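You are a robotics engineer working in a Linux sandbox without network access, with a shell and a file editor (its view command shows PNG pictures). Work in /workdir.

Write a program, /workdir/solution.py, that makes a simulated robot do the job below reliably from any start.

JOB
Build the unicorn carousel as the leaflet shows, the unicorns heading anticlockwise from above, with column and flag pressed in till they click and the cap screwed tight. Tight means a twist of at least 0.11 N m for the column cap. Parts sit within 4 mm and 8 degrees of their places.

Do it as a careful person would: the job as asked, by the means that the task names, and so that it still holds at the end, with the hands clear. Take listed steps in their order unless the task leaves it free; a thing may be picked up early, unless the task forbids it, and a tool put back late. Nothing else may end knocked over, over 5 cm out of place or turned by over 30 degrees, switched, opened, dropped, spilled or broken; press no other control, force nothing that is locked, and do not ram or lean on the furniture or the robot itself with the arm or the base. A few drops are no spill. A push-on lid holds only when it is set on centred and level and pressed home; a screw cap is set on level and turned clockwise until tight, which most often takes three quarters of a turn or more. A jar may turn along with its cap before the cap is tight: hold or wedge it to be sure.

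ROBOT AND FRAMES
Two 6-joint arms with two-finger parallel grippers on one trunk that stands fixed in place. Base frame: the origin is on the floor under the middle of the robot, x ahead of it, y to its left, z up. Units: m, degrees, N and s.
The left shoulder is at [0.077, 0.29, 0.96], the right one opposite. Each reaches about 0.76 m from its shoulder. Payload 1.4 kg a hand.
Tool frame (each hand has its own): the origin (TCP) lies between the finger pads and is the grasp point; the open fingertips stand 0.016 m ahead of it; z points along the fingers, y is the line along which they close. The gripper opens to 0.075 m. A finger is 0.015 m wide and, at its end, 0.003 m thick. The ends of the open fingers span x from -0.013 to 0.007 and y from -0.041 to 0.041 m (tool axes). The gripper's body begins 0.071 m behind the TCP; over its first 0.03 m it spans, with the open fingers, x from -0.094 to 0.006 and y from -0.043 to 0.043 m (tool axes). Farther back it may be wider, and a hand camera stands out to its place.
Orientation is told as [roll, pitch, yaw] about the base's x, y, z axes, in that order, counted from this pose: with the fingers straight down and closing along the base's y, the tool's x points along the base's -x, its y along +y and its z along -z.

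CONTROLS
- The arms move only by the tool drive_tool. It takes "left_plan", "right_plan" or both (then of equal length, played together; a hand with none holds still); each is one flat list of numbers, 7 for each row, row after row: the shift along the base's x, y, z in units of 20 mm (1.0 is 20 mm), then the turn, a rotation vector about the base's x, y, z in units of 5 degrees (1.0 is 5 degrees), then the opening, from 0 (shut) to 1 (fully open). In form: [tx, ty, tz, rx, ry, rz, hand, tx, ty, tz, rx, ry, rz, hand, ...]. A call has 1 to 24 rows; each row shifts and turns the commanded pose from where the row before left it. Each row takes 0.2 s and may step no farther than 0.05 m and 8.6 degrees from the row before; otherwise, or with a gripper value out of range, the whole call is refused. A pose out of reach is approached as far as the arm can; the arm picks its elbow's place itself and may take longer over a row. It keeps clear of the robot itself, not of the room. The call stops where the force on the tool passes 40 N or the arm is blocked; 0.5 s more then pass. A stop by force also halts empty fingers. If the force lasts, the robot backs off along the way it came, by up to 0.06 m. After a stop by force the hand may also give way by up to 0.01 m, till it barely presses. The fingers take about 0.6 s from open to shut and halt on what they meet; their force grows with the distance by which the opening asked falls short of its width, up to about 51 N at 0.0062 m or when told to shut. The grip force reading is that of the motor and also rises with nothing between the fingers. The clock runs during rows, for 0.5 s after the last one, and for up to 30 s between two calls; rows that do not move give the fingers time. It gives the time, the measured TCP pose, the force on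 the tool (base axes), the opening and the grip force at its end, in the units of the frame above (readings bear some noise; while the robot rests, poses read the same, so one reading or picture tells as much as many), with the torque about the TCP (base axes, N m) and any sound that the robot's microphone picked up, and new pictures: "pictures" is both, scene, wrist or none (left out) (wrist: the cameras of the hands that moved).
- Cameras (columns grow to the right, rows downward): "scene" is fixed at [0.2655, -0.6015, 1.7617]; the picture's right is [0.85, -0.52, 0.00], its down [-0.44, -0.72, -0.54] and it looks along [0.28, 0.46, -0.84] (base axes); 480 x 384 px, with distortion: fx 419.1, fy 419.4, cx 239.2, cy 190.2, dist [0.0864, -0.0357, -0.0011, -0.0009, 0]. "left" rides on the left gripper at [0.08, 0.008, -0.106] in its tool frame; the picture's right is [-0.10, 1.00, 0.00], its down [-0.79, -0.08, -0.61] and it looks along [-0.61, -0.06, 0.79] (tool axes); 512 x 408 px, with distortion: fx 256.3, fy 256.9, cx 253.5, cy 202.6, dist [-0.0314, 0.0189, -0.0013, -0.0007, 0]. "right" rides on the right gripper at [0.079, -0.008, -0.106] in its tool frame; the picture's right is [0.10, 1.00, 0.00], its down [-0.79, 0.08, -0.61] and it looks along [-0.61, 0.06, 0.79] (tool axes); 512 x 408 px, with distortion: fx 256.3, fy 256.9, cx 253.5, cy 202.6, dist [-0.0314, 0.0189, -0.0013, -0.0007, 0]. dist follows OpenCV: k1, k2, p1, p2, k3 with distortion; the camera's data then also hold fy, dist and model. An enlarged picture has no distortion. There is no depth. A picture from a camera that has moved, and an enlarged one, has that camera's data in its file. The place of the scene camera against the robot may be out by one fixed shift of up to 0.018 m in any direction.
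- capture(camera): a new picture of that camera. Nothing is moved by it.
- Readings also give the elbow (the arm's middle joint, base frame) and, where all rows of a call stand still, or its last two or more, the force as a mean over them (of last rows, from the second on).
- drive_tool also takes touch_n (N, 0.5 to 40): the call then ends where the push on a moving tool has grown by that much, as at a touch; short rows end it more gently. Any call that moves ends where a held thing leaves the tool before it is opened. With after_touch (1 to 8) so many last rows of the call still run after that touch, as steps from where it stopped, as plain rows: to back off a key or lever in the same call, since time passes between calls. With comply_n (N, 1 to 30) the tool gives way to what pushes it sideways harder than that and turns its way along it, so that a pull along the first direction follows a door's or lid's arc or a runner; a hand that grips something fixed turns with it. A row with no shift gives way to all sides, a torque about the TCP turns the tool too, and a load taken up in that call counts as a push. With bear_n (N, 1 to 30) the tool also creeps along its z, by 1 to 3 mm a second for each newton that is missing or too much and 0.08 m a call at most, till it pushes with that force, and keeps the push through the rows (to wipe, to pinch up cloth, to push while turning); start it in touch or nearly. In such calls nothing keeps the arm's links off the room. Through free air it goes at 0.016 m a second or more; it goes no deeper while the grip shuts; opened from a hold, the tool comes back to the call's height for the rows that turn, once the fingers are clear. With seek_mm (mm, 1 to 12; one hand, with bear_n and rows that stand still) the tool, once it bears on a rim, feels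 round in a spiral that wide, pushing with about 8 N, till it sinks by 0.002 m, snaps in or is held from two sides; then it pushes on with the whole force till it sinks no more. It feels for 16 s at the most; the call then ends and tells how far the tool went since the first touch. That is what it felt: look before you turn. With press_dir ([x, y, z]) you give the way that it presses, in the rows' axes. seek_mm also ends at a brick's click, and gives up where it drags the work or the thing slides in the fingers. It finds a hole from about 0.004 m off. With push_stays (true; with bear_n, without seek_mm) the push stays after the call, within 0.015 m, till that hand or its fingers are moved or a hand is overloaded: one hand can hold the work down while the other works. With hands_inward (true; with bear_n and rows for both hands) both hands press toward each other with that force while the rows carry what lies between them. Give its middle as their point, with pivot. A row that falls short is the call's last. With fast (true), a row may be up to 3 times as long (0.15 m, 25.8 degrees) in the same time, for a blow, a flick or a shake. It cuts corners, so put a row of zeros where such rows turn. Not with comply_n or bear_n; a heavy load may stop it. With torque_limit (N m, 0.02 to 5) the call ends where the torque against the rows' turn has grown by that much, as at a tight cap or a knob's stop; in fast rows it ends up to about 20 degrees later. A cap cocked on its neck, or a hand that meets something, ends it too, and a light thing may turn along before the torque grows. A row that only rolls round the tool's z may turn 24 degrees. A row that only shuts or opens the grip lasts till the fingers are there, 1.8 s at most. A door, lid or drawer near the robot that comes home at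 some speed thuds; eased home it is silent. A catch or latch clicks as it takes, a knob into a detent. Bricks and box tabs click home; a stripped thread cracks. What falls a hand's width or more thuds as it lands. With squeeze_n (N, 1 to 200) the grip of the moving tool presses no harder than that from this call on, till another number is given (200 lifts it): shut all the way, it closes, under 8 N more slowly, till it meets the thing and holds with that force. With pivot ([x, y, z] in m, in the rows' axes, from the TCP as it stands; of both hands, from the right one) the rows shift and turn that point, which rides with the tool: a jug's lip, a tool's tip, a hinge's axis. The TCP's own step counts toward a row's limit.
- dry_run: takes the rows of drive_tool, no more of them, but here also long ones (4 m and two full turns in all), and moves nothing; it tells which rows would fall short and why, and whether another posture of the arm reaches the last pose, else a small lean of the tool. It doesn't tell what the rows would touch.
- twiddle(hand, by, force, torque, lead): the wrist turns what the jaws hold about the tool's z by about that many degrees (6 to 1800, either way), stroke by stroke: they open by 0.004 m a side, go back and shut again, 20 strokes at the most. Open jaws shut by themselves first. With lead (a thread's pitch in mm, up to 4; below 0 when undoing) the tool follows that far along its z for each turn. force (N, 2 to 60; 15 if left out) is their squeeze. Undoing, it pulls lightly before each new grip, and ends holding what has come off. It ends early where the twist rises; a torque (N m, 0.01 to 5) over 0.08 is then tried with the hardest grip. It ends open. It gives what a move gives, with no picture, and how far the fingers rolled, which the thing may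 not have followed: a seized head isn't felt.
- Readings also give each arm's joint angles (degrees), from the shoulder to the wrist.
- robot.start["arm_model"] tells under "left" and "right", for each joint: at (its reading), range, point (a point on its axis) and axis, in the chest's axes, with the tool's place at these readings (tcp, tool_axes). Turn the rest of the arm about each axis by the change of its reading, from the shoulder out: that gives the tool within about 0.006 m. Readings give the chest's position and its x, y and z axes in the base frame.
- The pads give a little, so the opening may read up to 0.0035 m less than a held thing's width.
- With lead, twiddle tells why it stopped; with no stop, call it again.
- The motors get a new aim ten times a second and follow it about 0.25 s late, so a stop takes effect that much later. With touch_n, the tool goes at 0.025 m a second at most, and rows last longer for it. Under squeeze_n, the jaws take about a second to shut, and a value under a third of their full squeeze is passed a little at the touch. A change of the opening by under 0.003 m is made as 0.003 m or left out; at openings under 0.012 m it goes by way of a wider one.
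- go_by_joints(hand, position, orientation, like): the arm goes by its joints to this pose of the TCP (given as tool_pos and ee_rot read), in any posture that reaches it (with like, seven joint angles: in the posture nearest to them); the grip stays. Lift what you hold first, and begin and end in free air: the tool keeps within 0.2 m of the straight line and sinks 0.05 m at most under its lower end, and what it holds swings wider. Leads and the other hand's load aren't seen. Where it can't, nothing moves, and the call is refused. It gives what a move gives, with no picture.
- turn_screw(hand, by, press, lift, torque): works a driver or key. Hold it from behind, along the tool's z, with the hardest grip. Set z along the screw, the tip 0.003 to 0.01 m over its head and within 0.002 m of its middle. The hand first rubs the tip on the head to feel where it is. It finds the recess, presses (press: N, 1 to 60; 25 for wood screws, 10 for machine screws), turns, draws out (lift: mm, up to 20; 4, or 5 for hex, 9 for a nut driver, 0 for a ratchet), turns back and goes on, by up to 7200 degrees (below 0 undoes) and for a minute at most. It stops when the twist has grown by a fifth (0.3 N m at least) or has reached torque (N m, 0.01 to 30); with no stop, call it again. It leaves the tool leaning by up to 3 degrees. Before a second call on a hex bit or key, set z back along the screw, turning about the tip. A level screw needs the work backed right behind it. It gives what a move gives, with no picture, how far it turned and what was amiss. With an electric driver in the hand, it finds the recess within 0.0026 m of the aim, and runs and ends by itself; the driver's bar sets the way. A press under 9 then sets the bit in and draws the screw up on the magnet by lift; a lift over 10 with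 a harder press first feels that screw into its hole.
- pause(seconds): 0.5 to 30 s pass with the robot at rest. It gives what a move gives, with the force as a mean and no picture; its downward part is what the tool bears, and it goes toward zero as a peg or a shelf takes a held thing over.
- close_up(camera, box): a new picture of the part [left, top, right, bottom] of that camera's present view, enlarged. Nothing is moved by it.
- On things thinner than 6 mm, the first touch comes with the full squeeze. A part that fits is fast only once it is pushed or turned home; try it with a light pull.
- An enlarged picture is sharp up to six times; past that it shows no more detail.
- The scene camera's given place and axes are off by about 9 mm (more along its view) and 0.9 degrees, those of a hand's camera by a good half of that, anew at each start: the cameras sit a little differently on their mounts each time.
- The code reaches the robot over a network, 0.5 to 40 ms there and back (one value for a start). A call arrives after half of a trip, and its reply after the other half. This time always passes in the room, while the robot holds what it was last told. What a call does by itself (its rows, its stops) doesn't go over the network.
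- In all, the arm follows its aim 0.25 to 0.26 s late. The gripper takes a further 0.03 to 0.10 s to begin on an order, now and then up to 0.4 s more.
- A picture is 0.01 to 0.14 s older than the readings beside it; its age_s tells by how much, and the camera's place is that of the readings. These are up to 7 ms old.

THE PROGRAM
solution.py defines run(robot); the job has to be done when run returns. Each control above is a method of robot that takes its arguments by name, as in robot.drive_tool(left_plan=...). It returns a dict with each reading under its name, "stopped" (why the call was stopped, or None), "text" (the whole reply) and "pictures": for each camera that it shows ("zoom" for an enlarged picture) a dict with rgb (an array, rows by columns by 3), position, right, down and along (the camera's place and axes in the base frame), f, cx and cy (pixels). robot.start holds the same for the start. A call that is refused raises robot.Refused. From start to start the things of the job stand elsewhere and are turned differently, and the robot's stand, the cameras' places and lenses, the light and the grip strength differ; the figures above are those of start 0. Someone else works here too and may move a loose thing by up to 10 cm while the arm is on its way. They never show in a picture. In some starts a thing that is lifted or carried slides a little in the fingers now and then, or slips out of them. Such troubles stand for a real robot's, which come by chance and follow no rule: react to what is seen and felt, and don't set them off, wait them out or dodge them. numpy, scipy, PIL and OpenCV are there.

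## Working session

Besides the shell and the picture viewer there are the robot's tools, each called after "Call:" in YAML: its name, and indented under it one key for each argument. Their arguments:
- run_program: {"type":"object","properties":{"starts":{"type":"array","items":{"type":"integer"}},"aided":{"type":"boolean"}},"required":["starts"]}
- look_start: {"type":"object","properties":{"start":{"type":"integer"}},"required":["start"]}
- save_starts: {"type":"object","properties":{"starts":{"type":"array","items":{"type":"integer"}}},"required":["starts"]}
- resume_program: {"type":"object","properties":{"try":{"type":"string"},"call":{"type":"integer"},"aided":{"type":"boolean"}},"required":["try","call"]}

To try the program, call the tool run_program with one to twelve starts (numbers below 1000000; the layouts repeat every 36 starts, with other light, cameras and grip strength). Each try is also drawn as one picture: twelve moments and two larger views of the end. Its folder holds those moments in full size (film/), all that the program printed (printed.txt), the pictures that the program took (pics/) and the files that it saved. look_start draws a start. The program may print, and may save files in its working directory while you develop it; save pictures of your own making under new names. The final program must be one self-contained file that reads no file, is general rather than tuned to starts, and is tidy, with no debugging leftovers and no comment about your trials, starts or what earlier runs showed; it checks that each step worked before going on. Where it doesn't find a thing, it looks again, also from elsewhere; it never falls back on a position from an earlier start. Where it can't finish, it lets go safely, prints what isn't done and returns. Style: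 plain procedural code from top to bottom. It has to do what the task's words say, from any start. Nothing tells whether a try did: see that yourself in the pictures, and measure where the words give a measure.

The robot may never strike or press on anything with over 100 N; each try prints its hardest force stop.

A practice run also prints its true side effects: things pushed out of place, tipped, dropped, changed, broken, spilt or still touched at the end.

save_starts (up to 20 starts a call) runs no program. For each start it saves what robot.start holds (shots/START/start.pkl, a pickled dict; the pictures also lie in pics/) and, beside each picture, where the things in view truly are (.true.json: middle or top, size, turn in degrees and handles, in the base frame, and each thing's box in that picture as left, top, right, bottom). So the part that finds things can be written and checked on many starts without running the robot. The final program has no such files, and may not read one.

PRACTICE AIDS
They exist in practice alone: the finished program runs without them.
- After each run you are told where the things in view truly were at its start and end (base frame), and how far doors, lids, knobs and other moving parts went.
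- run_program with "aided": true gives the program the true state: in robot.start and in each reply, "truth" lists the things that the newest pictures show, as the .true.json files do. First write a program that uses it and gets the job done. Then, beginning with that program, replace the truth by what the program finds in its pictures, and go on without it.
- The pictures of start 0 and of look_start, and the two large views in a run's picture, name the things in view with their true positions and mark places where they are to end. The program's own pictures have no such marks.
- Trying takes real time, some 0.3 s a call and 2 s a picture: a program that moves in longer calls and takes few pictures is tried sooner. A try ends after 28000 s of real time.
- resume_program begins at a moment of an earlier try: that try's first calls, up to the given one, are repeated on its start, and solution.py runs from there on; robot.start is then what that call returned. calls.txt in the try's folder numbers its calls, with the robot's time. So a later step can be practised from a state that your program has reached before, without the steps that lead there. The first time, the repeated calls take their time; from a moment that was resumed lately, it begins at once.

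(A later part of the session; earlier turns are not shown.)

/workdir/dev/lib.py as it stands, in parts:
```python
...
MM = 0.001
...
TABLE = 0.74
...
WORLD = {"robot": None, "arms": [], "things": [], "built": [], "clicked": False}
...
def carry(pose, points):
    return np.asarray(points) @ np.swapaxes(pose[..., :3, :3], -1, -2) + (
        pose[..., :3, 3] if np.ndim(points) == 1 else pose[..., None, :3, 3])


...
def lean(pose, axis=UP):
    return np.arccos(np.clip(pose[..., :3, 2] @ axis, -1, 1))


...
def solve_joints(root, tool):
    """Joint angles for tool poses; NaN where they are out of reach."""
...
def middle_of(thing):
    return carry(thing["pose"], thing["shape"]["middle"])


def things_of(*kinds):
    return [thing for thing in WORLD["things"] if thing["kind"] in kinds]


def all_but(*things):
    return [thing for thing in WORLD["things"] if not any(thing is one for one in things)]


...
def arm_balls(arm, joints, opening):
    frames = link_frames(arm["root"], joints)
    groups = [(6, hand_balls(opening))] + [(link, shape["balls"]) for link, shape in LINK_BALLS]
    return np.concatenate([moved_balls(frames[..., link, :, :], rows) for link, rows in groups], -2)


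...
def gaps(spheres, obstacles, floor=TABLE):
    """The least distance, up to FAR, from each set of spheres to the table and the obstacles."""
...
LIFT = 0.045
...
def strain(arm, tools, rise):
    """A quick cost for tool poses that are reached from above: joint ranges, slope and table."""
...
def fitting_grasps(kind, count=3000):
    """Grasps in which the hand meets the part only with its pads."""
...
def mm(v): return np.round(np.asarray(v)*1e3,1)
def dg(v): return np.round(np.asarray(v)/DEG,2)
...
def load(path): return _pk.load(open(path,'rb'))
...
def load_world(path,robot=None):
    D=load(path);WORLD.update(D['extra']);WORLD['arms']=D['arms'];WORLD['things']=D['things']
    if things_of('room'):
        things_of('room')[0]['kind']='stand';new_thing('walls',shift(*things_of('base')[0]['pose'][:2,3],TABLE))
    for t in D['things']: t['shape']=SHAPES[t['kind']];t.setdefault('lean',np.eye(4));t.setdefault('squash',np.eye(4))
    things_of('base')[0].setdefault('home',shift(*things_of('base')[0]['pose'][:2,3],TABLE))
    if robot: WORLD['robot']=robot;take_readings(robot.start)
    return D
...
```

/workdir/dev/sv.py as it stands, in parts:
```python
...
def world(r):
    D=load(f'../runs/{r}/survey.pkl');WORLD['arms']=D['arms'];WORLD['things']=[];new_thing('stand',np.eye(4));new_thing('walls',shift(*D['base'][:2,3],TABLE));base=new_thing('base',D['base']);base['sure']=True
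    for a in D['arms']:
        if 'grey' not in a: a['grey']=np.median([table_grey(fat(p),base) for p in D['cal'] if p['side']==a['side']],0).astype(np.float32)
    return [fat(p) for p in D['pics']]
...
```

```bash
cd /workdir; cat > dev/f2.py <<'E'
from lib import *
import json,glob
load_world('/workdir/runs/053_start5/w_crown.pkl')
th=things_of('flag')[0]
holds,costs=fitting_grasps('flag',12000)
arm=WORLD['arms'][0]
t=th['pose']@holds
corners = [(7, 0, 16), (-4, 0, 16), (-92, 0, -60), (-44, 0, -190), (87, 0, -115)]
heights = carry(t, np.array(corners) * MM)[..., 2] - TABLE
g1=(heights > np.array([0, 0, 15, 35, 28]) * MM).all(1);g2=abs(t[:, 2, 1]) < 0.45
print(g1.sum(),g2.sum(),(g1&g2).sum())
s=strain(arm,t,LIFT);k=np.flatnonzero(np.isfinite(s))
J=solve_joints(arm['root'],t[k])
for o in all_but(th):
    g=gaps(arm_balls(arm,J,0.018),[o],0)
    if g.min()<0.005: print(o['kind'],mm(np.sort(g)[[0,len(g)//2,-1]]))
print('table',mm(np.sort(gaps(arm_balls(arm,J,0.018),[]))[[0,30,-1]]))
for i in k[:5]: print(t[i][:3,2].round(2),t[i][:3,1].round(2),round(s[i],1))
for n in range(20):
    L=json.load(open(glob.glob(f'/workdir/shots/{n}/pics/*scene*.true.json')[0]));L=L['things'] if isinstance(L,dict) else L
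    d={x['name']:x for x in L}
    b=np.array(d['carousel base']['centre']) if 'carousel base' in d else np.zeros(3)
    print(n,b[:2],*[f"{nm[-5:]} {np.round((np.array(d[nm]['centre'])-b*[1,1,0])*1000).astype(int)} y{d[nm]['yaw']:.0f} t{d[nm].get('tilt')}" for nm in ('roof flag','roof crown','column cap') if nm in d])
E
./py f2.py
```

```text
2814 4070 617
base [-16.1  25.3  40. ]
deck [-30.5  -1.4  40. ]
canopy [-48.2   8.2  40. ]
column [-14.6   9.5  40. ]
unicorn board [-8.2 -4.3  0.4]
purple unicorn [-1.2 13.6 40. ]
white unicorn [-31.6 -14.2  13. ]
pole [-37.8   0.9  33.8]
disc [-19.7  33.9  40. ]
long straw [-12.9  -1.1  40. ]
table [-4.2 -0.7  4.8]
[ 0.55  0.1  -0.83] [-0.57  0.77 -0.29] 0.6
[ 0.39 -0.12 -0.91] [-0.57  0.74 -0.35] 1.1
[ 0.41  0.24 -0.88] [-0.55  0.83 -0.03] 5.0
[ 0.54  0.45 -0.71] [-0.52  0.84  0.14] 2.7
[ 0.53  0.01 -0.85] [-0.57  0.74 -0.34] 0.7
0 [ 0.59 -0.03]
1 [0.59 0.01]
2 [ 0.52 -0.04]
3 [ 0.37 -0.04] crown [150 -13 752] y-165 t0
4 [0.49 0.12]
5 [ 0.47 -0.02]
6 [0.39 0.  ]
7 [0.53 0.02]
8 [0.55 0.01]
9 [ 0.46 -0.01]
10 [0.43 0.02] crown [-158  102  752] y143 t0
11 [0.41 0.07]
12 [0.44 0.05]
13 [ 0.43 -0.04] crown [-151  272  752] y174 t0
14 [0.49 0.08]
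15 [0.37 0.12]
16 [0.42 0.02] crown [-143  256  752] y92 t0
17 [ 0.47 -0.05]
18 [ 0.36 -0.1 ]
19 [ 0.56 -0.  ]
```

```bash
cd /workdir; cat > dev/f3.py <<'E'
from lib import *
import json,glob
for n in range(20):
    d={}
    for f in glob.glob(f'/workdir/shots/{n}/pics/*.true.json'):
        L=json.load(open(f));L=L['things'] if isinstance(L,dict) else L
        d.update({x['name']:x for x in L})
    b=np.array(d['carousel base']['centre'])
    print(n,b[:2],*[f"{nm[-5:]} {np.round((np.array(d[nm]['centre'])-b*[1,1,0])*1000).astype(int)} y{d[nm]['yaw']:.0f} t{d[nm].get('tilt')}" for nm in ('roof flag','roof crown','column cap','carousel first parts board') if nm in d])
for r in (0,3,5):
    load_world(f'/workdir/runs/019_start{r}/world.pkl');b=things_of('base')[0]['pose'][:3,3]
    print(r,*[f"{t['kind']} {mm(middle_of(t)-b).round().astype(int)} {dg(lean(t['pose'])):.0f}" for t in things_of('flag','crown','cap','pole board','unicorn board')])
E
./py f3.py; cat src/70_search.py
```

```text
0 [ 0.59 -0.03]
1 [0.59 0.01]
2 [ 0.52 -0.04]
3 [ 0.37 -0.04] crown [150 -13 752] y-165 t0
4 [0.49 0.12]
5 [ 0.47 -0.02]
6 [0.39 0.  ]
7 [0.53 0.02]
8 [0.55 0.01]
9 [ 0.46 -0.01]
10 [0.43 0.02] crown [-158  102  752] y143 t0
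11 [0.41 0.07]
12 [0.44 0.05]
13 [ 0.43 -0.04] crown [-151  272  752] y174 t0
14 [0.49 0.08]
15 [0.37 0.12]
16 [0.42 0.02] crown [-143  256  752] y92 t0
17 [ 0.47 -0.05]
18 [ 0.36 -0.1 ]
19 [ 0.56 -0.  ]
0 pole board [  15 -326   13] 0 unicorn board [ 17 265  14] 0 cap [-177  179   12] 0 crown [-90 408  17] 16 flag [ -4 213  14] 97
3 unicorn board [ 40 288  14] 0 pole board [  19 -312   12] 0 cap [117 260  22] 1 crown [151 -12  12] 0 flag [-149  468    2] 97
5 unicorn board [ -6 246  14] 0 pole board [  25 -328   13] 0 cap [-144  145   20] 1 crown [  48 -123   12] 0 flag [130 128   7] 101
# ------------------------------------------------------------------------------- finding things

# Ranges of hue and saturation and the least brightness, with the table's grey as 1.
COLOURS = {"purple": (250, 295, 0.33, 1, 0.45), "teal": (140, 185, 0.18, 1, 0.6),
           "blue": (200, 235, 0.4, 1, 0.4), "red": (345, 9, 0.35, 1, 0.5),
           "orange": (9, 29, 0.64, 1, 0.5), "gold": (30, 55, 0.64, 1, 0.4),
           "wood": (22, 50, 0.3, 0.68, 0.7), "pink": (310, 350, 0.25, 0.8, 0.6),
           "white": (0, 359.99, 0, 0.27, 1.25)}


def coloured(picture, colour, lenience=0.0):
    if "hsv" not in picture:
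        picture["hsv"] = cv2.split(cv2.cvtColor(picture["smooth"] / picture["arm"]["grey"],
                                                cv2.COLOR_RGB2HSV))
    hue, saturation, value = picture["hsv"]
    first, last, dull, vivid, dark = COLOURS[colour]
    return (((hue - first) % 360 <= (last - first) % 360) & (saturation >= dull - lenience)
            & (saturation <= vivid) & (value > dark - 2.5 * lenience))


def uncovered(picture, things, boards):
    """A mask of the picture that is 0 where the hands or these things are."""
    mask = np.ones(picture["rgb"].shape[:2], np.uint8)
    hands = moved_balls(inv(picture["pose"]), picture["hands"])
    for (x, y, z, radius) in hands[hands[:, 2] > 0.02]:
        spot = np.array([x, y]) / z * picture["f"] + picture["centre"]
        cv2.circle(mask, np.int32(spot).tolist(), int(1.1 * radius / z * picture["f"]), 0, -1)
    for thing in things:
        for solid in thing["shape"]["solids"][thing["kind"].endswith("board") and not boards:]:
            points = carry(thing["pose"], corners_of(solid))
            if carry(inv(picture["pose"]), points)[:, 2].max() > 0.02:
                hull = cv2.convexHull(np.int32(pixels(picture, points).clip(-9000, 9000)))
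                cv2.fillConvexPoly(mask, hull, 0)
    return cv2.erode(mask, np.ones((5, 5)))


def evidence(pictures, thing, decoys=()):
    """For each picture and colour of the thing: 1 where it shows, -1 where not, 0 if in doubt."""
    known = [one for one in all_but(thing) if one["sure"]] + list(decoys)
    maps = []
    for picture in pictures:
        free = uncovered(picture, known, thing["kind"] == "board")
        blur = max(1, MM * picture["scale"])
        maps.append([])
        for colour, _ in thing["shape"]["paint"]:
            value = np.maximum(2.0 * coloured(picture, colour), coloured(picture, "white")) - 1
            value = cv2.dilate(np.float32(value), np.ones((2 * round(blur) + 1,) * 2)) * free
            maps[-1].append(np.pad(cv2.GaussianBlur(value, (0, 0), 1.3 * blur), 1))
    return maps


def support(pictures, maps, shape, poses):
    """For each pose and picture, how well the colours agree, from -1 to 1."""
    def values(picture, image, points):
        return sample(image, pixels(picture, carry(poses, points)) + 1)

    scores = []
    for picture, images in zip(pictures, maps):
        means = [values(picture, image, points).mean(1)
                 for image, (_, points) in zip(images, shape["paint"])]
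        scores.append(0.5 * means[0] + 0.5 * np.mean(means, axis=0))
        if "surround" in shape:
            scores[-1] -= values(picture, images[0], shape["surround"] * MM).clip(0).mean(1)
    return np.array(scores).T


def resting(shape, rest, rows):
    """Poses on the table. Rows are x, y, lift, yaw and two tilts."""
    x, y, lift, yaw, roll, pitch = rows.T
    poses = (shift(x, y) @ turn(X, roll) @ turn(Y, pitch) @ turn(Z, yaw) @ turn(X, rest * DEG)
             @ shift(*-shape["paint"][0][1].mean(0)))
    poses[:, 2, 3] += TABLE + abs(lift) - carry(poses, shape["corners"])[..., 2].min(1)
    return poses


def search(thing, pictures, maps):
    """The poses, one for each way of lying, that fit the colours best; the best comes first."""
    shape, found = thing["shape"], []
    height = TABLE + min(shape["middle"][2], 0.02)
    seeds = np.vstack([on_level(picture, np.argwhere(images[0] > 0.2)[:, ::-1] - 1, height)
                       for picture, images in zip(pictures, maps)])
    seeds = seeds[(abs(seeds[:, :2] - [0.55, 0]) < [0.42, 0.7]).all(1)]
    if not len(seeds):
        return []
    _, first = np.unique(np.round(seeds / (shape["radius"] / 8)), axis=0, return_index=True)
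    free = np.array([1, 1, 0, 1, 0, 0] if shape.get("level") else [1] * 6)
    spread = np.r_[[0.3 * shape["radius"]] * 2, 4 * MM, 0.7, [min(0.12, 0.004 / shape["radius"])] * 2]
    for rest in shape["rests"]:
        rows = RANDOM.normal(0, spread * [1, 1, 1, 10, 0.5, 0.5], (3000, 6)) * free
        rows[:, :2] += seeds[RANDOM.choice(first, 3000), :2]
        for step in 0.72 ** np.arange(9):
            poses = resting(shape, rest, rows)
            scores = support(pictures, maps, shape, poses).clip(-0.4).sum(1)
            scores -= 0.05 * norm(rows[:, [2, 4, 5]] / [0.01, 0.2, 0.2], axis=1) ** 2
            best = np.argsort(-scores)[:int(60 * step) + 5]
            steps = RANDOM.normal(0, step * spread, (400, 6)) * RANDOM.integers(0, 2, (400, 6))
            rows = np.r_[rows[best], rows[RANDOM.choice(best, 400)] + steps * free]
        found.append((scores[best[0]], poses[best[0]]))
    thing["scores"] = sorted([score for score, _ in found])[::-1]  #D
    return [pose for _, pose in sorted(found, key=lambda pair: -pair[0])]


def variants(thing, pose):
    """The pose turned in the ways that the thing's colours cannot tell apart."""
    centre = shift(*carry(pose, thing["shape"]["paint"][0][1].mean(0)))
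    return [centre @ turn(Z, yaw * DEG) @ inv(centre) @ pose
            for yaw in thing["shape"].get("yaws", [0])]


def refine(thing, pictures, guesses, doubt=4 * MM, spread=(15, 10)):
    """Fit the outline from each guess and keep the best; gives the share of it that fits."""
    if thing["shape"].get("level"):
        spread = (20, 20, 1), (0.3, 0.3, 10)
    cameras, best = [picture["pose"] for picture in pictures], (-1, thing["pose"])
    for guess in guesses:
        thing["pose"] = guess
        fit(pictures, [([thing], doubt)],
            [near(thing, *spread)] + [near(picture, 0.8, 0.15) for picture in pictures])
        best = max(best, (share_of([thing]), thing["pose"]), key=lambda pair: pair[0])
        for picture, camera in zip(pictures, cameras):
            picture["pose"] = camera
    thing["pose"] = best[1]
    return best[0]


def ground_under(points):
    """The height of the table or the board below each point."""
    on_board = [(abs(carry(inv(board["pose"]), points)[..., :2]) < [0.139, 0.134]).all(-1)
                for board in things_of("pole board", "unicorn board")]
    return TABLE + BOARD * MM * np.any(on_board, axis=0)


def lay_down(thing, pictures):
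    """Move a loose thing along the line of sight till it rests on the table or on a board."""
    corners = carry(thing["pose"], thing["shape"]["corners"])
    gap = (corners[:, 2] - ground_under(corners)).min()
    flat = abs(wrapped(lean(thing["pose"]), 90 * DEG)) < 3 * DEG or thing["kind"] == "flag"
    if -5 * MM < gap < (4 * MM if flat else 0):
        sight = sum(unit(picture["pose"][:3, 3] - middle_of(thing)) for picture in pictures)
        step = sight / max(sight[2], 0.5 * norm(sight))
        thing["pose"] = shift(-gap * step[0], -gap * step[1], -gap) @ thing["pose"]
    say("gap", mm(gap))  #D


def recognise(thing, pictures):
    """Find a thing's exact pose in close pictures; tells whether it is there."""
    maps, before = evidence(pictures, thing), thing["pose"]
    share = refine(thing, pictures, [before]) if thing["sure"] else 0
    for _ in range(2):
        if share < 0.72:
            guesses = [variant for pose in search(thing, pictures, maps)
                       for variant in variants(thing, pose)]
            share = refine(thing, pictures, guesses + [thing["pose"]])
    colours = support(pictures, maps, thing["shape"], thing["pose"][None]).mean()
    say("recognise", thing["kind"], f"share {share:.2f} colours {colours:.2f}", mm(middle_of(thing)), f"lean {lean(thing['pose']) / DEG:.1f} moved {norm(difference(thing['pose'], before)[:3]) / MM:.1f}")  #D
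    thing["sure"] = share > 0.5 and colours > 0.1
    if thing["sure"]:
        lay_down(thing, pictures)
    else:
        thing["pose"] = before
    return thing["sure"]


def nearer_arm(point):
    return min(WORLD["arms"], key=lambda arm: norm(arm["stand"][:3, 3] - point))


def inspect(thing, arm=None, margin=0.015):
    """Look at a thing from two sides; tells whether it is there."""
    centre, radius = middle_of(thing), thing["shape"]["radius"]
    arm = arm or nearer_arm(centre)
    park(other(arm))
    _DBG["tag"] = (thing["kind"], _DBG["calls"], thing["pose"].copy())  #D
    corners = thing["shape"]["corners"]
    points = centre + 0.8 * (carry(thing["pose"], RANDOM.choice(corners, 24)) - centre)
    postures = viewpoints(arm, centre, radius + margin, (0.17 + radius, 0.36 + radius), (25, 85))
    pictures = [snap(arm, centre, radius + margin)
                for _ in tour(arm, postures, points, all_but(thing), 2, 0.3 + radius)]
    return recognise(thing, pictures)


def survey(arms, xs, ys, count):
    """Pictures of a part of the table; each arm takes those of its own side."""
    pictures = []
    _DBG["tag"] = None  #D
    for arm in arms:
        park(other(arm))
        points = lattice(xs, ys, [TABLE + 0.01])
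        points = points[(points[:, 1] * arm["sign"] > -0.1) | (len(arms) == 1)]
        postures = viewpoints(arm, points, 0.1, (0.3, 0.5), (35, 90))
        pictures += [snap(arm) for _ in tour(arm, postures, points, WORLD["things"], count, 0.42)]
    return pictures


def survey_table():
    return survey(WORLD["arms"], np.arange(0.2, 0.86, 0.06), np.arange(-0.66, 0.67, 0.06), 7)


def spot(thing, pictures):
    """Look closely at the likeliest places of a thing in these pictures, till it is found."""
    decoys = []
    for _ in range(3):
        for pose in search(thing, pictures, evidence(pictures, thing, decoys))[:1]:
            thing.update(pose=pose, sure=False)
            if inspect(thing):
                return True
            decoys.append(dict(thing))
    return False


def locate(thing, arm=None):
    """Make sure of where a loose thing is: where it was, else near by, else anywhere."""
    if inspect(thing, arm):
        return
    centre, offsets = middle_of(thing), np.arange(-0.15, 0.16, 0.05)
    if not (spot(thing, survey([nearer_arm(centre)], centre[0] + offsets, centre[1] + offsets, 3))
            or spot(thing, survey_table())):
        raise Trouble(f"the {thing['kind']} is not to be found")


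def best_pictures(pictures, thing, count=5):
    return sorted(pictures, key=lambda picture: -len(drawn(picture, thing)[0]))[:count]


def find_large(kind, pictures):
    """Something large enough to be fitted in the survey's own pictures."""
    thing = new_thing(kind, np.eye(4))
    maps = evidence(pictures, thing)
    for needed in (0.7, 0.65, 0.6, 0.55, 0.5):
        for pose in search(thing, pictures, maps):
            thing["pose"] = pose
            share = refine(thing, best_pictures(pictures, thing), variants(thing, pose), 0.012)
            say(kind, f"{share:.2f}", mm(middle_of(thing)))  #D
            if share > needed:
                thing["sure"] = True
                return
    raise Trouble(f"the {kind} is not to be found")


def find_small(kind, pictures):
    thing = new_thing(kind, np.eye(4))
    for _ in range(2):
        if spot(thing, pictures):
            return
        pictures += survey_table()
    raise Trouble(f"the {kind} is not to be found")


def stock_boards(pictures):
    """Tell the two boards apart and put in the poles and unicorns that stand on them."""
    shape = SHAPES["unicorn board"]
    maps = evidence(pictures, {"kind": "unicorn board", "shape": shape})
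    stable = max(things_of("board"), key=lambda board: support(
        pictures, maps, shape, board["pose"] @ turn(Z, np.arange(4) * 90 * DEG)).sum(1).max())
    for board in things_of("board"):
        board["kind"] = "unicorn board" if board is stable else "pole board"
        board["shape"] = SHAPES[board["kind"]]
        options = board["pose"] @ turn(Z, np.arange(4) * 90 * DEG)
        if board is stable:
            options = [options[support(pictures, maps, shape, options).sum(1).argmax()]]
        share = refine(board, best_pictures(pictures, board), options, 0.006)
        say(board["kind"], f"{share:.2f}", dg(bearing(board["pose"][:3, 0])))  #D
    rack, stable = things_of("pole board")[0]["pose"], things_of("unicorn board")[0]["pose"]
    poses = np.array([stable @ shift(x * MM, y * MM, BOARD * MM) @ turn(Z, np.pi)
                      for x, y in UNICORN_PEGS])
    probe = {"kind": "purple unicorn", "shape": SHAPES["purple unicorn"]}
    purple = support(pictures, evidence(pictures, probe), probe["shape"], poses).sum(1)
    say("purple", purple)  #D
    for pose, score in zip(poses, purple):
        kind = "purple unicorn" if score > np.median(purple) else "white unicorn"
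        new_thing(kind, pose)["sure"] = True
    for x, y in RACK_HOLES:
        new_thing("pole", rack @ shift(x * MM, y * MM, BOARD * MM))["sure"] = True


def find_base():
    """Find the base by its colour and calibrate the arms on it."""
    for arm in WORLD["arms"]:
        park(arm)
    base = new_thing("base", np.eye(4))
    points = lattice(np.arange(0.3, 0.7, 0.06), np.arange(-0.18, 0.2, 0.06), [TABLE])
    for arm in WORLD["arms"] * 2:
        park(other(arm))
        postures = viewpoints(arm, points.mean(0), 0.13, (0.36, 0.5), (50, 90))
        pictures = [snap(arm) for _ in tour(arm, postures, points, WORLD["things"], 2, 0.42)]
        for pose in search(base, pictures, evidence(pictures, base)):
            base["pose"] = pose
            things_of("walls")[0]["pose"] = shift(*pose[:2, 3], TABLE)
            if calibrate(base):
                base.update(sure=True, home=base["pose"])
                return
    raise Trouble("the base is not to be found")


def take_stock():
    """Find everything on the table, keeping high above it until it is known."""
    new_thing("stand", np.eye(4))
    new_thing("walls", shift(0.45, 0.1, TABLE))
    unknown = new_thing("unknown", np.eye(4))
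    find_base()
    pictures = survey_table()
    WORLD["tiles"] = pictures  #D
    find_large("leaflet", pictures)
    for kind in ("deck", "canopy", "column"):
        find_small(kind, pictures)
    find_large("board", pictures)
    find_large("board", pictures)
    stock_boards(pictures)
    for kind in ["disc", "cap", "crown", "flag"] + ["long straw", "short straw"] * 2:
        find_small(kind, pictures)
    WORLD["things"] = all_but(unknown)
```

```bash
cd /workdir; cat src/65_views.py; sed -n 75,110p src/40_shapes.py; sed -n 60,115p src/20_arm.py
```

```text
# ---------------------------------------------------------------------------------------- views

def viewpoints(arm, aims, radius, distances, elevations, obstacles=None, count=5000):
    """Random clear postures from which the hand's camera sees a ball round one of the aims."""
    lens = arm["lens"]
    spots = RANDOM.uniform(0, arm["size"], (1000, 2))
    sights = unit(np.insert((spots - [lens["cx"], lens["cy"]]) / lens["f"], 2, 1, axis=1))
    ranges = RANDOM.uniform(*distances, 1000)
    hand = moved_balls(inv(arm["mount"]), hand_balls(arm["width"])[:IN_VIEW])
    spare = np.arccos(sights @ unit(hand[:, :3]).T) - hand[:, 3] / norm(hand[:, :3], axis=1)
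    rim = np.minimum(spots, arm["size"] - spots).min(1) / lens["f"] * sights[:, 2] ** 2
    spare = np.minimum(spare.min(1), rim) * ranges * (sights[:, 2] > 0.8)
    chosen = RANDOM.choice(np.flatnonzero(spare > min(radius, np.quantile(spare, 0.98))), count)
    centres = RANDOM.choice(np.reshape(aims, (-1, 3)), count)
    heading = bearing(centres - arm["root"][:3, 3]) + RANDOM.uniform(-110, 110, count) * DEG
    cameras = (hand_pose(heading, RANDOM.uniform(-35, 100, count) * DEG)
               @ turn(Z, RANDOM.uniform(-60, 60, count) * DEG) @ arm["mount"])
    along = np.einsum("nij,nj->ni", cameras[:, :3, :3], sights[chosen])
    cameras[:, :3, 3] = centres - along * ranges[chosen, None]
    joints = solve_joints(arm["root"], cameras @ inv(arm["mount"]))
    elevation = np.arcsin(-along[:, 2]) / DEG
    good = (leeway(joints) > 3 * DEG) & (elevation > elevations[0]) & (elevation < elevations[1])
    joints = joints[good][:250]
    return joints[room(arm, joints, obstacles) > 0.025]


def sightlines(arm, postures, points, things):
    """For each posture and point: whether the camera sees it, and the way from it to the camera."""
    cameras, lens = tool_pose(arm["root"], postures) @ arm["mount"], arm["lens"]
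    local, eyes = carry(inv(cameras), points), cameras[:, :3, 3]
    spots = local[..., :2] / np.maximum(local[..., 2:], MM) * lens["f"] + [lens["cx"], lens["cy"]]
    seen = ((spots > 8) & (spots < arm["size"] - 8)).all(-1)
    own = moved_balls(inv(arm["mount"]), hand_balls(arm["width"])[:IN_VIEW])
    beside = arm_balls(other(arm), posture(other(arm)), other(arm)["width"])
    for row, eye, ahead in zip(seen, eyes, local):
        row[row] = ~(hidden_by_balls(own, ahead[row], np.zeros(3))
                     | hidden_by_balls(beside, points[row], eye))
    solid = [thing for thing in things if thing["kind"] != "unknown"]
    return seen & ~hidden_by_solids(solid, points, eyes), eyes[:, None] - points


def tour(arm, postures, points, things, count, near_enough):
    """Visit postures that between them show the points well and from different sides."""
    seen, ways = sightlines(arm, postures, points, things)
    wanted = seen / np.maximum(norm(ways, axis=-1), near_enough) ** 3 * (0.3 + unit(ways)[..., 2])
    for _ in range(count):
        gain = wanted.sum(1) / (wanted.sum(1).max(initial=0) + 1e-9)
        i = go_to_one(arm, postures, 0.05 * effort(arm, postures) - gain)
        yield
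        apart = norm(unit(ways) - unit(ways[i]), axis=-1)
        wanted = wanted * np.where(seen[i], 0.55 * np.minimum(apart, 0.9), 1)


def go_to_one(arm, postures, costs):
    """Travel to the cheapest of some postures that there is a way to."""
    for i in np.argsort(costs)[:4]:
        path = find_way(arm, postures[i])
        if path:
            follow(arm, path)
            return i
    raise Trouble(f"no posture for the {arm['side']} arm to go to")


def effort(arm, postures):
    return norm((postures - posture(arm)) * [1, 1, 1, 0.5, 0.5, 0.3], axis=-1)


def park(arm):
    """Draw the arm back to its own side."""
    rest = np.array([15 * arm["sign"], -15, 90, 75, 0, 0]) * DEG
    if effort(arm, rest) > 5 * DEG:
        travel(arm, rest)


# ---------------------------------------------------------------------------------- calibration

CALIBRATION_SPREAD = np.r_[[6 * MM] * 3, [DEG] * 3, [3 * MM] * 3, [0.5 * DEG] * 3,
                           0, [1.5 * DEG] * 5, [0.3] * 12]


def set_calibration(arm, values):
    values = values * CALIBRATION_SPREAD
    arm.update(root=arm["stand"] @ twist(values[:6]), mount=arm["given mount"] @ twist(values[6:12]),
               offset=values[12:18], sag=SAG * (1 + values[18:24]), play=PLAY * (1 + values[24:]))


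def solve_calibration(base, views):
    """Fit both arms' errors and the base's place to the views; gives each view's misfit."""
    count = len(CALIBRATION_SPREAD)

    def misfits(values):
        base["pose"] = shift(*values[-2:] * 0.01, TABLE)
        errors = []
        for arm, own, part in zip(WORLD["arms"], views, values[:-2].reshape(2, count)):
            set_calibration(arm, part)
            if own:
                read, torques, slack, seen, weights, _ = map(np.array, zip(*own))
                joints = read + arm["offset"] + arm["sag"] * torques - arm["play"] * slack
                error = difference(tool_pose(arm["root"], joints) @ arm["mount"] @ seen, base["pose"])
                errors.append(np.einsum("nij,nj->ni", weights, error))
        return np.concatenate(errors)

    first = np.r_[np.zeros(2 * count), base["pose"][:2, 3] / 0.01]
    result = least_squares(lambda values: np.r_[misfits(values).ravel(), values[:-2]], first,
                           method="lm", xtol=1e-4, ftol=1e-4)
    WORLD["calibration"] = result.x  #D
    return norm(misfits(result.x), axis=1)


def view_base(arm, base, doubt):
    """One sighting of the base for the calibration, or None."""
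    picture = snap(arm, middle_of(base), 0.07 + doubt)
    trial = {**base, "original": base}
    for attempt in range(20):
        jitter = RANDOM.normal(0, min(attempt, 1), 6) * np.repeat([0.4 * doubt, 2.5 * DEG], 3)
        trial["pose"] = nudged(base["pose"], jitter * [1, 1, 1, 1, 1, 0])
        information = fit([picture], [([trial], doubt + 0.01)], [near(trial, 40, 10, base["pose"])])
        if trial["match"][0] > 0.7 and trial["points"][0] > 120:
            spread = inv(information) / 4 + np.diag(np.r_[[0.25 * MM] * 3, [0.06 * DEG] * 2, 1] ** 2)
            return (arm["read"], weight_torques(arm["read"]), arm["slack"],
                    inv(picture["pose"]) @ trial["pose"], np.linalg.cholesky(inv(spread)).T,
                    table_grey(picture, trial))
    return None


def table_grey(picture, base):
    """The colour of the bare table round the base."""
    points, eye = carry(base["pose"], circle(80, 0, 60) * MM), picture["pose"][:3, 3]
    points = points[~hidden_by_things([base], points, eye)]
    return np.median(sample(picture["smooth"], pixels(picture, points)[None])[0], axis=0)


def calibrate(base):
    """Look at the base from many postures and learn how the arms and cameras truly stand."""
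    views = [[], []]
    for arm, own in zip(WORLD["arms"], views):
        park(other(arm))
        been, missed = [posture(arm)], 0
        while len(own) < 9:
            postures = viewpoints(arm, middle_of(base), 0.07 if own else 0.085, (0.22, 0.45),
                                  (35 if own else 55, 85))
            apart = norm((postures[:, None] - np.array(been)) * [2, 1, 1, 1, 1, 0.6], axis=2).min(1)
            go_to_one(arm, postures, -apart if own else effort(arm, postures))
            been.append(posture(arm))
            view = view_base(arm, base, 0.04 if len(own) < 2 else 0.015)
            missed += view is None
            if missed > 2 + len(own):
                return False
            if view:
                own.append(view)
                misfits = solve_calibration(base, views)
        arm["grey"] = np.median([view[-1] for view in own], axis=0)
        say("cal", arm["side"], missed, misfits.round(1), arm["grey"])  #D
    return misfits.max() < 10
    """Points that span a box or a cylinder."""
    if solid[6]:
        return solid[:3] + np.r_[circle(solid[6], -solid[5], 16), circle(solid[6], solid[5], 16)]
    return solid[:3] + solid[3:6] * lattice(*[(-1, 1)] * 3)


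def joined(*pieces, **more):
    shape = {key: [row for piece in pieces for row in piece.get(key, [])]
             for key in ("faces", "rims", "lines", "blocks", "solids", "balls", "paint")}
    shape["balls"] = np.reshape(shape["balls"], (-1, 4))
    if shape["solids"]:
        corners = np.vstack([corners_of(solid) for solid in shape["solids"]])
        middle = (corners.min(0) + corners.max(0)) / 2
        shape.update(corners=corners, middle=middle, radius=norm(corners - middle, axis=1).max(),
                     height=corners[:, 2].max())
    return {**shape, **more}


def new_thing(kind, pose):
    thing = {"kind": kind, "shape": SHAPES[kind], "pose": pose, "lean": np.eye(4),
             "squash": np.eye(4),
             "placed": False, "sure": False}
    WORLD["things"].append(thing)
    return thing


def middle_of(thing):
    return carry(thing["pose"], thing["shape"]["middle"])


def things_of(*kinds):
    return [thing for thing in WORLD["things"] if thing["kind"] in kinds]


def all_but(*things):
    return [thing for thing in WORLD["things"] if not any(thing is one for one in things)]

def weight_torques(joints):
    frames = link_frames(np.eye(4), joints)
    return sum(-9.81 * mass * jacobian(frames, carry(frames[..., link, :, :], centre))[..., 2, :]
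               * (np.arange(6) <= link) for link, mass, centre in LINK_MASSES)


def bent(arm, joints):
    """By how much the links stand off from what the motors read."""
    return arm["offset"] + arm["sag"] * weight_torques(joints)


def posture(arm):
    return arm["read"] + bent(arm, arm["read"]) - arm["play"] * arm["slack"]


def tool_now(arm):
    return tool_pose(arm["root"], posture(arm))


def other(arm):
    return next(one for one in WORLD["arms"] if one is not arm)


def read_tool(reply, side):
    pose = shift(*reply[side + "_tool_pos"])
    pose[:3, :3] = Rotation.from_euler("xyz", reply[side + "_ee_rot"], degrees=True).as_matrix()
    return pose @ turn(Y, np.pi)


def read_joints(arm, reply):
    """The motors' angles, refined by the tool pose, which is told with more digits."""
    told, flip = np.array(reply[arm["side"] + "_joint angles"]), -arm["sign"]
    joints = np.array([flip * told[0], told[1], told[3], told[4],
                       flip * (told[5] - 90), flip * told[6]]) * DEG
    frames = link_frames(arm["stand"], joints)
    scale = np.repeat([0.1 * MM, 0.1 * DEG, 0.1 * DEG, 0.1 * DEG], 3)
    matrix = np.r_[jacobian(frames, frames[6, :3, 3]), np.eye(6)] / scale[:, None]
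    error = np.r_[difference(read_tool(reply, arm["side"]), frames[6]), np.zeros(6)] / scale
    return joints + np.linalg.lstsq(matrix, error, rcond=None)[0]


def new_arm(side, sign, start):
    picture = start["pictures"][side]
    camera = standing(picture["position"], picture["along"], picture["right"])
    mount = inv(read_tool(start, side)) @ camera
    stand = shift(0.06, 0.3 * sign, 0.96)
    arm = {"side": side, "sign": sign, "stand": stand, "root": stand, "mount": mount,
           "given mount": mount, "offset": np.zeros(6), "sag": SAG, "play": PLAY,
           "slack": np.zeros(6), "lag": np.array([-FRICTION, FRICTION]), "opening": JAW,
           "width": JAW, "held": None, "grip": np.eye(4), "grey": np.full(3, 125, np.float32),
           "lens": {key: picture[key] for key in ("f", "cx", "cy")},
           "size": np.array(picture["rgb"].shape[1::-1])}
    arm["read"] = read_joints(arm, start)
    arm["command"] = arm["read"].copy()
    return arm
```

```bash
cd /workdir; cat src/60_vision.py; grep -h "SEAT" runs/02[1-9]*/log.txt runs/03*/log.txt runs/04*/log.txt | cut -c1-90 | tail -32
```

```text
# ------------------------------------------------------------------------------ fitting outlines

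SLIDE = 110


def snap(arm, centre=None, radius=1.0):
    """An undistorted picture from the hand's camera, enlarged round a point if one is given."""
    camera, lens, size = tool_now(arm) @ arm["mount"], arm["lens"], arm["size"]
    local = 0.4 * UP if centre is None else carry(inv(camera), centre)
    span = 2 * max(radius, 0.07) * lens["f"] * norm(local) / local[2] ** 2
    half = size / 2 * np.clip(span / size[1], 1 / 6, 1)
    middle = np.clip(local[:2] / local[2] * lens["f"] + [lens["cx"], lens["cy"]], half, size - half)
    corners = np.r_[middle - half, middle + half].tolist()
    told = WORLD["robot"].close_up(camera=arm["side"], box=corners)["pictures"]["zoom"]
    own = moved_balls(tool_now(arm), hand_balls(arm["width"])[:IN_VIEW])
    picture = {"rgb": told["rgb"], "f": told["f"], "centre": np.array([told["cx"], told["cy"]]),
               "pose": camera, "arm": arm, "scale": told["f"] / norm(local),
               "smooth": cv2.GaussianBlur(told["rgb"].astype(np.float32), (0, 0), 0.8),
               "hands": np.r_[own, arm_balls(other(arm), posture(other(arm)), other(arm)["width"])]}
    snapped(picture, told)  #D
    return picture


def pixels(picture, points):
    local = carry(inv(picture["pose"]), points)
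    return local[..., :2] / np.maximum(local[..., 2:], MM) * picture["f"] + picture["centre"]


def rays(picture, spots):
    flat = (np.asarray(spots, float) - picture["centre"]) / picture["f"]
    return unit(np.insert(flat, 2, 1, axis=-1)) @ picture["pose"][:3, :3].T


def on_level(picture, spots, height):
    """Where the rays through these pixels meet a level plane."""
    eye, along = picture["pose"][:3, 3], rays(picture, spots)
    return eye + along * (height - eye[2]) / np.minimum(along[..., 2:], -0.01)


def hidden_by_shape(shape, points, eye):
    """Which points, in the shape's frame, it hides from the eye."""
    way, hidden = eye - points, np.zeros(len(points), bool)
    with np.errstate(all="ignore"):
        for cx, cy, r0, z0, r1, z1 in shape["faces"]:
            x, y = points[:, 0] - cx, points[:, 1] - cy
            if abs(z1 - z0) < 1e-6:
                t = (z0 - points[:, 2]) / way[:, 2]
                r = np.hypot(x + t * way[:, 0], y + t * way[:, 1])
                hidden |= (t > 0) & (t < 1) & ((r - r0) * (r - r1) < 0)
                continue
            slope = (r1 - r0) / (z1 - z0)
            r, growth = r0 + slope * (points[:, 2] - z0), slope * way[:, 2]
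            a = way[:, 0] ** 2 + way[:, 1] ** 2 - growth ** 2
            b = x * way[:, 0] + y * way[:, 1] - r * growth
            root = np.sqrt(b * b - a * (x * x + y * y - r * r))
            for t in ((-b - root) / a, (-b + root) / a):
                z = points[:, 2] + t * way[:, 2]
                hidden |= (t > 0) & (t < 1) & ((z - z0) * (z - z1) < 0)
        for planes in shape["blocks"]:
            rate = way @ planes[:, :3].T + 1e-12
            t = (planes[:, 3] - 0.2 * MM - points @ planes[:, :3].T) / rate
            hidden |= np.where(rate < 0, t, 0).max(1) < np.where(rate > 0, t, 1).min(1)
    return hidden


def hidden_by_balls(spheres, points, eye):
    way, centres = points - eye, spheres[:, :3] - eye
    length, dots = np.sum(way ** 2, axis=-1)[..., None], way @ centres.T
    t = np.clip(dots / length, 0, 1)
    return (np.sum(centres ** 2, axis=1) - 2 * t * dots + t * t * length
            < spheres[:, 3] ** 2).any(-1)


def hidden_by_solids(things, points, eyes):
    """A rough test for many eyes at once; gives a row for each eye."""
    hidden = np.zeros((len(eyes), len(points)), bool)
    for thing in things:
        back = inv(thing["pose"])
        origins = carry(back, eyes)[:, None]
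        way = carry(back, points) - origins + 1e-9
        for solid in thing["shape"]["solids"]:
            start, half = origins - solid[:3], solid[3:6] + solid[6] * np.array([1, 1, 0])
            low, high = (-half - start) / way, (half - start) / way
            enter = np.minimum(low, high).max(-1).clip(0)
            leave = np.maximum(low, high).min(-1).clip(None, 0.98)
            hit = enter < leave
            if solid[6]:
                t = -np.sum(start[..., :2] * way[..., :2], -1) / np.sum(way[..., :2] ** 2, -1)
                nearest = start + np.clip(t, enter, leave)[..., None] * way
                hit &= norm(nearest[..., :2], axis=-1) < solid[6]
            hidden |= hit
    return hidden


def hidden_by_things(things, points, eye):
    hidden = np.zeros(len(points), bool)
    for thing in things:
        bound = np.r_[middle_of(thing), thing["shape"]["radius"]][None]
        near = hidden_by_balls(bound, points, eye) & ~hidden
        if near.any():
            back = inv(thing["pose"] @ thing.get("squash", np.eye(4)))
            hidden[near] = hidden_by_shape(thing["shape"], carry(back, points[near]),
                                           carry(back, eye))
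    return hidden


def outline(shape, eye, gap):
    """Points and tangents of the edges that the shape shows to the eye, in its own frame."""
    rows = []
    for cx, cy, r, z, out, up in shape["rims"]:
        count = int(np.clip(2 * np.pi * r / gap, 12, 120))
        c, s = [f(np.arange(count) * 2 * np.pi / count) for f in (np.cos, np.sin)]
        rows.append(np.c_[cx + r * c, cy + r * s, z + 0 * c, -s, c, 0 * c,
                          out * c, out * s, up + 0 * c])
    lines = [np.r_[ends, 0, 0, 0] for ends in shape["lines"]]
    for cx, cy, r0, z0, r1, z1 in shape["faces"]:
        if z1 - z0 > 2 * MM:
            slope = (r1 - r0) / (z1 - z0)
            cosine = (r0 + slope * (eye[2] - z0)) / (np.hypot(eye[0] - cx, eye[1] - cy) + 1e-9)
            for sign in (1, -1) if abs(cosine) < 0.95 else ():
                angle = bearing(eye - [cx, cy, 0]) + sign * np.arccos(cosine)
                c, s = np.cos(angle), np.sin(angle)
                lines.append(np.array([cx + r0 * c, cy + r0 * s, z0,
                                       cx + r1 * c, cy + r1 * s, z1, c, s, -slope]))
    for row in lines:
        way = row[3:6] - row[:3]
        count = int(np.clip(norm(way) / gap, 1, 60))
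        points = row[:3] + way * (np.arange(count)[:, None] + 0.5) / count
        rows.append(np.c_[points, np.tile(np.r_[unit(way), row[6:]], (count, 1))])
    rows = np.concatenate(rows)
    rows = rows[~hidden_by_shape(shape, rows[:, :3] + 0.25 * MM * rows[:, 6:], eye)]
    return rows[:, :3], rows[:, 3:6]


def projected(picture, thing):
    """The points of a thing's outline: in its frame, in the picture, and their normals there."""
    squash, eye = thing.get("squash", np.eye(4)), picture["pose"][:3, 3]
    pose = thing["pose"] @ squash
    gap = 5 * norm(middle_of(thing) - eye) / picture["f"]
    local, tangents = outline(thing["shape"], carry(inv(pose), eye), gap)
    spots = pixels(picture, carry(pose, local))
    along = unit(pixels(picture, carry(pose, local + 1e-4 * tangents)) - spots)
    return carry(squash, local), spots, along @ [[0, 1], [-1, 0]]


def drawn(picture, thing):
    """Like projected(), but only what nothing else hides."""
    local, spots, normals = projected(picture, thing)
    points, eye = carry(thing["pose"], local), picture["pose"][:3, 3]
    keep = (spots > 4).all(1) & (spots < np.array(picture["rgb"].shape[1::-1]) - 5).all(1)
    keep &= ~hidden_by_balls(picture["hands"], points, eye)
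    others = [one for one in all_but(thing, thing.get("original")) if one.get("sure")]
    keep[keep] = ~hidden_by_things(others, points[keep] + 0.3 * MM * unit(eye - points[keep]), eye)
    return local[keep], spots[keep], normals[keep]


def sample(image, spots):
    return cv2.remap(image, *spots.astype(np.float32).transpose(2, 0, 1), cv2.INTER_LINEAR,
                     borderMode=cv2.BORDER_REPLICATE)


def edge_maps(picture):
    """How much there is of an edge at each pixel, for twelve directions; with a margin of SLIDE."""
    if "edges" not in picture:
        gx, gy = [cv2.Sobel(picture["smooth"], -1, *way, scale=0.125) for way in ((1, 0), (0, 1))]
        xx, xy, yy = (gx * gx).sum(2), (gx * gy).sum(2), (gy * gy).sum(2)
        maps = []
        for angle in np.arange(12) * np.pi / 12:
            c, s = float(np.cos(angle)), float(np.sin(angle))
            share = (xx * c * c + 2 * xy * c * s + yy * s * s) / (xx + yy + 25)
            maps.append(np.pad(cv2.GaussianBlur(share ** 3, (0, 0), 1.3), SLIDE))
        picture["edges"] = np.array(maps)
    return picture["edges"]


def directions(normals):
    return np.round(bearing(normals) * 12 / np.pi).astype(int) % 12


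def best_slide(picture, things, doubt):
    """The shift in pixels that lays the outlines of things, which may be off by doubt, best."""
    scale = picture["f"] / norm(middle_of(things[-1]) - picture["pose"][:3, 3])
    reach = int(np.clip(doubt * scale, 2, SLIDE))
    size, away = 2 * reach + 1, np.linspace(-1, 1, 2 * reach + 1) ** 2
    scores, maps = np.full((size, size), 1e-6, np.float32), edge_maps(picture)
    for thing in things:
        _, spots, normals = drawn(picture, thing)
        for (x, y), way in zip(np.round(spots).astype(int) + SLIDE - reach, directions(normals)):
            scores += maps[way, y:y + size, x:x + size]
    scores *= 1 - 0.12 * (away + away[:, None])
    return np.array(np.unravel_index(scores.argmax(), scores.shape))[::-1] - reach


def find_edges(picture, thing, reach, slide=0):
    """For each point of the outline, the three strongest edges across it."""
    local, spots, normals = drawn(picture, thing)
    if len(local) < 5:
        return None
    steps = np.arange(-reach - 1, reach + 1.01, 0.5)
    across = (spots + slide)[:, None] + steps[:, None] * normals[:, None]
    along = normals[:, None, ::-1] * [1, -1]
    profile = sum(sample(picture["smooth"], across + k * along) for k in (-1, 0, 1)) / 3
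    slope = cv2.GaussianBlur(norm(profile[:, 2:] - profile[:, :-2], axis=2), (5, 1), 1)
    before, here, after = slope[:, :-2], slope[:, 1:-1], slope[:, 2:]
    peaks = np.where((here > before) & (here >= after), here, 0)
    top = np.arange(len(local))[:, None], np.argsort(-peaks, axis=1)[:, :3]
    offsets = steps[2:-2] + 0.25 * (before - after) / np.minimum(before - 2 * here + after, -1e-6)
    power = peaks[top]
    found = power > np.maximum(2.5, 0.2 * power[:, :1])
    levels = np.where(found, offsets[top], 1e3) + np.sum(normals * (spots + slide), 1)[:, None]
    return {"picture": picture, "thing": thing, "local": local, "normals": normals,
            "levels": levels, "power": power * found, "slide": slide}


def misfit(cue, slide=0):
    """How far each point of the outline lies from its nearest edge, and how strong that is."""
    spots = pixels(cue["picture"], carry(cue["thing"]["pose"], cue["local"])) + slide
    errors = np.sum(cue["normals"] * spots, 1)[:, None] - cue["levels"]
    nearest = np.arange(len(errors)), abs(errors).argmin(1)
    return errors[nearest], cue["power"][nearest]


def near(subject, shifts, turns, pose=None, reference=None):
    """A belief that a thing or camera has a pose, maybe relative to another, within mm and deg."""
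    spread = np.r_[np.broadcast_to(shifts, 3) * MM, np.broadcast_to(turns, 3) * DEG]
    return subject, reference, subject["pose"].copy() if pose is None else pose, spread


def improve(cues, beliefs, scale):
    """One Gauss-Newton step on the poses that the beliefs are about; gives the information."""
    free = list({id(belief[0]): belief[0] for belief in beliefs}.values())
    slots = {id(one): slice(6 * i, 6 * i + 6) for i, one in enumerate(free)}
    rows, errors = [], []

    def add(error, blocks):
        row = np.zeros((len(error), 6 * len(free)))
        for one, block in blocks:
            if id(one) in slots:
                row[:, slots[id(one)]] = block
        rows.append(row)
        errors.append(error)

    for cue in cues:
        picture, thing, normals = cue["picture"], cue["thing"], cue["normals"]
        error, power = misfit(cue, cue["slide"])
        weight = (np.sqrt(np.minimum(power / 12, 1) * min(1, 80 / len(error)))
                  / (1 + (error / scale) ** 2))
        error = error - np.sum(normals * cue["slide"], 1)
        cue["slide"] = 0
        points = carry(thing["pose"], cue["local"])
        local = carry(inv(picture["pose"]), points)
        pull = np.c_[normals, -np.sum(normals * local[:, :2], 1) / local[:, 2]]
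        pull = pull * (weight * picture["f"] / local[:, 2])[:, None] @ picture["pose"][:3, :3].T
        add(weight * error, [(one, sign * np.c_[pull, np.cross(points - one["pose"][:3, 3], pull)])
                             for one, sign in ((thing, 1), (picture, -1))])
    for subject, reference, pose, spread in beliefs:
        expected = pose if reference is None else reference["pose"] @ pose
        own = np.kron(np.eye(2), expected[:3, :3].T) / spread[:, None]
        blocks = [(subject, own)]
        if reference is not None:
            lever = np.eye(6)
            lever[:3, 3:] = np.cross(np.eye(3), expected[:3, 3] - reference["pose"][:3, 3]).T
            blocks.append((reference, -own @ lever))
        add(own @ difference(subject["pose"], expected), blocks)
    matrix = np.concatenate(rows)
    information = matrix.T @ matrix
    step = -np.linalg.solve(information, matrix.T @ np.concatenate(errors))
    for one in free:
        one["pose"] = nudged(one["pose"], step[slots[id(one)]])
    return information


def fit(pictures, searches, beliefs):
    """Lay outlines on the pictures' edges. searches: groups of things and how far off each may be.

    Each thing's "match" then tells, for each picture, the share of its outline that fits.
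    """
    things, cues = [thing for group, _ in searches for thing in group], []
    for picture, (group, doubt) in itertools.product(pictures, searches):
        slide = best_slide(picture, group, doubt) if doubt else 0
        cues += [find_edges(picture, thing, 8, slide) for thing in group]
    for reach, scales in ((0, (5, 5, 4)), (8, (4, 3, 2)), (5, (2, 1.5, 1)), (3, (0.8, 0.8))):
        if reach:
            cues = [find_edges(picture, thing, reach) for picture in pictures for thing in things]
        for scale in scales:
            information = improve([cue for cue in cues if cue], beliefs, scale)
    for i, thing in enumerate(things):
        own = cues[i::len(things)]
        thing["match"] = np.array([np.mean(abs(misfit(cue)[0]) < 1.2) if cue else 0 for cue in own])
        thing["points"] = np.array([len(cue["local"]) if cue else 0 for cue in own])
    fitted(pictures, things, cues)  #D
    return information


def share_of(things, which=slice(None)):
    """The share of these things' outlines that lay on edges in some pictures of the last fit."""
    return (sum(np.sum((thing["match"] * thing["points"])[which]) for thing in things)
            / (sum(np.sum(thing["points"][which]) for thing in things) + 10))
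[34|653] SEAT [ 0.4  0.3 -0.7][  0.05   0.17 107.42]
[80|724] SEAT [0.2 0.3 0.1][ 1.71 -2.94 80.41]
[127|803] SEAT [ 0.3  0.  -0.4][  -0.09    0.05 -147.05]
[204|937] SEAT [ 0.   0.7 -0.3][ 2.7   1.47 75.1 ]
[251|1016] SEAT [-0.3 -1.3 -0.6][-2.29  0.95 22.78]
[285|1086] SEAT [ 0.6 -0.3  0.3][ -0.01   0.1  -51.67]
[320|1153] SEAT [1.7 8.6 0.5][   3.89    2.37 -129.83]
[378|1261] SEAT [-7.2 -3.7 -0.2][  0.21   0.72 145.37]
[36|1001] SEAT [ 0.3 -0.6  0.2][ -0.97  -0.13 148.91]
[72|1066] SEAT [-0.   0.   0.4][  0.64  -0.32 148.08]
[107|1130] SEAT [-0.2 -0.4  0.6][  -0.64   -0.36 -163.85]
[154|1245] SEAT [-0.2  0.3  0.2][  3.27   1.55 -48.96]
[218|1350] SEAT [-0.1 -0.  -0.2][ 0.1  -0.14 -1.49]
[28|981] SEAT [-0.3 -0.7 -0.3][-0.85  0.6   0.  ]
[64|1045] SEAT [0.6 0.1 0.4][ 0.  -0.3  0. ]
[91|1092] SEAT [ 1.1 -0.8  0.1][ 0.45 -0.5   0.  ]
[132|1174] SEAT [ 0.3  0.7 -0.3][ 1.35 -0.42  0.  ]
[164|1235] SEAT [-0.5  0.1 -0.8][-0.22 -0.17  3.08]
[212|1336] SEAT [-1.   1.7 -0.6][ 0.09 -0.73 -0.77]
[264|1451] SEAT [-0.6  0.2 -1.1][ 0.01 -0.28  0.23]
[358|1615] SEAT [-0.4  0.5 -0.1][0.65 0.37 2.99]
[30|1674] SEAT [0.84 0.83] [-0.1  0.2  1. ][ 0.4  -0.16 -0.  ]
[34|1731] SEAT [0.88 0.89] [-0.2 -0.2 -0.3][0.25 0.08 0.  ]
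```

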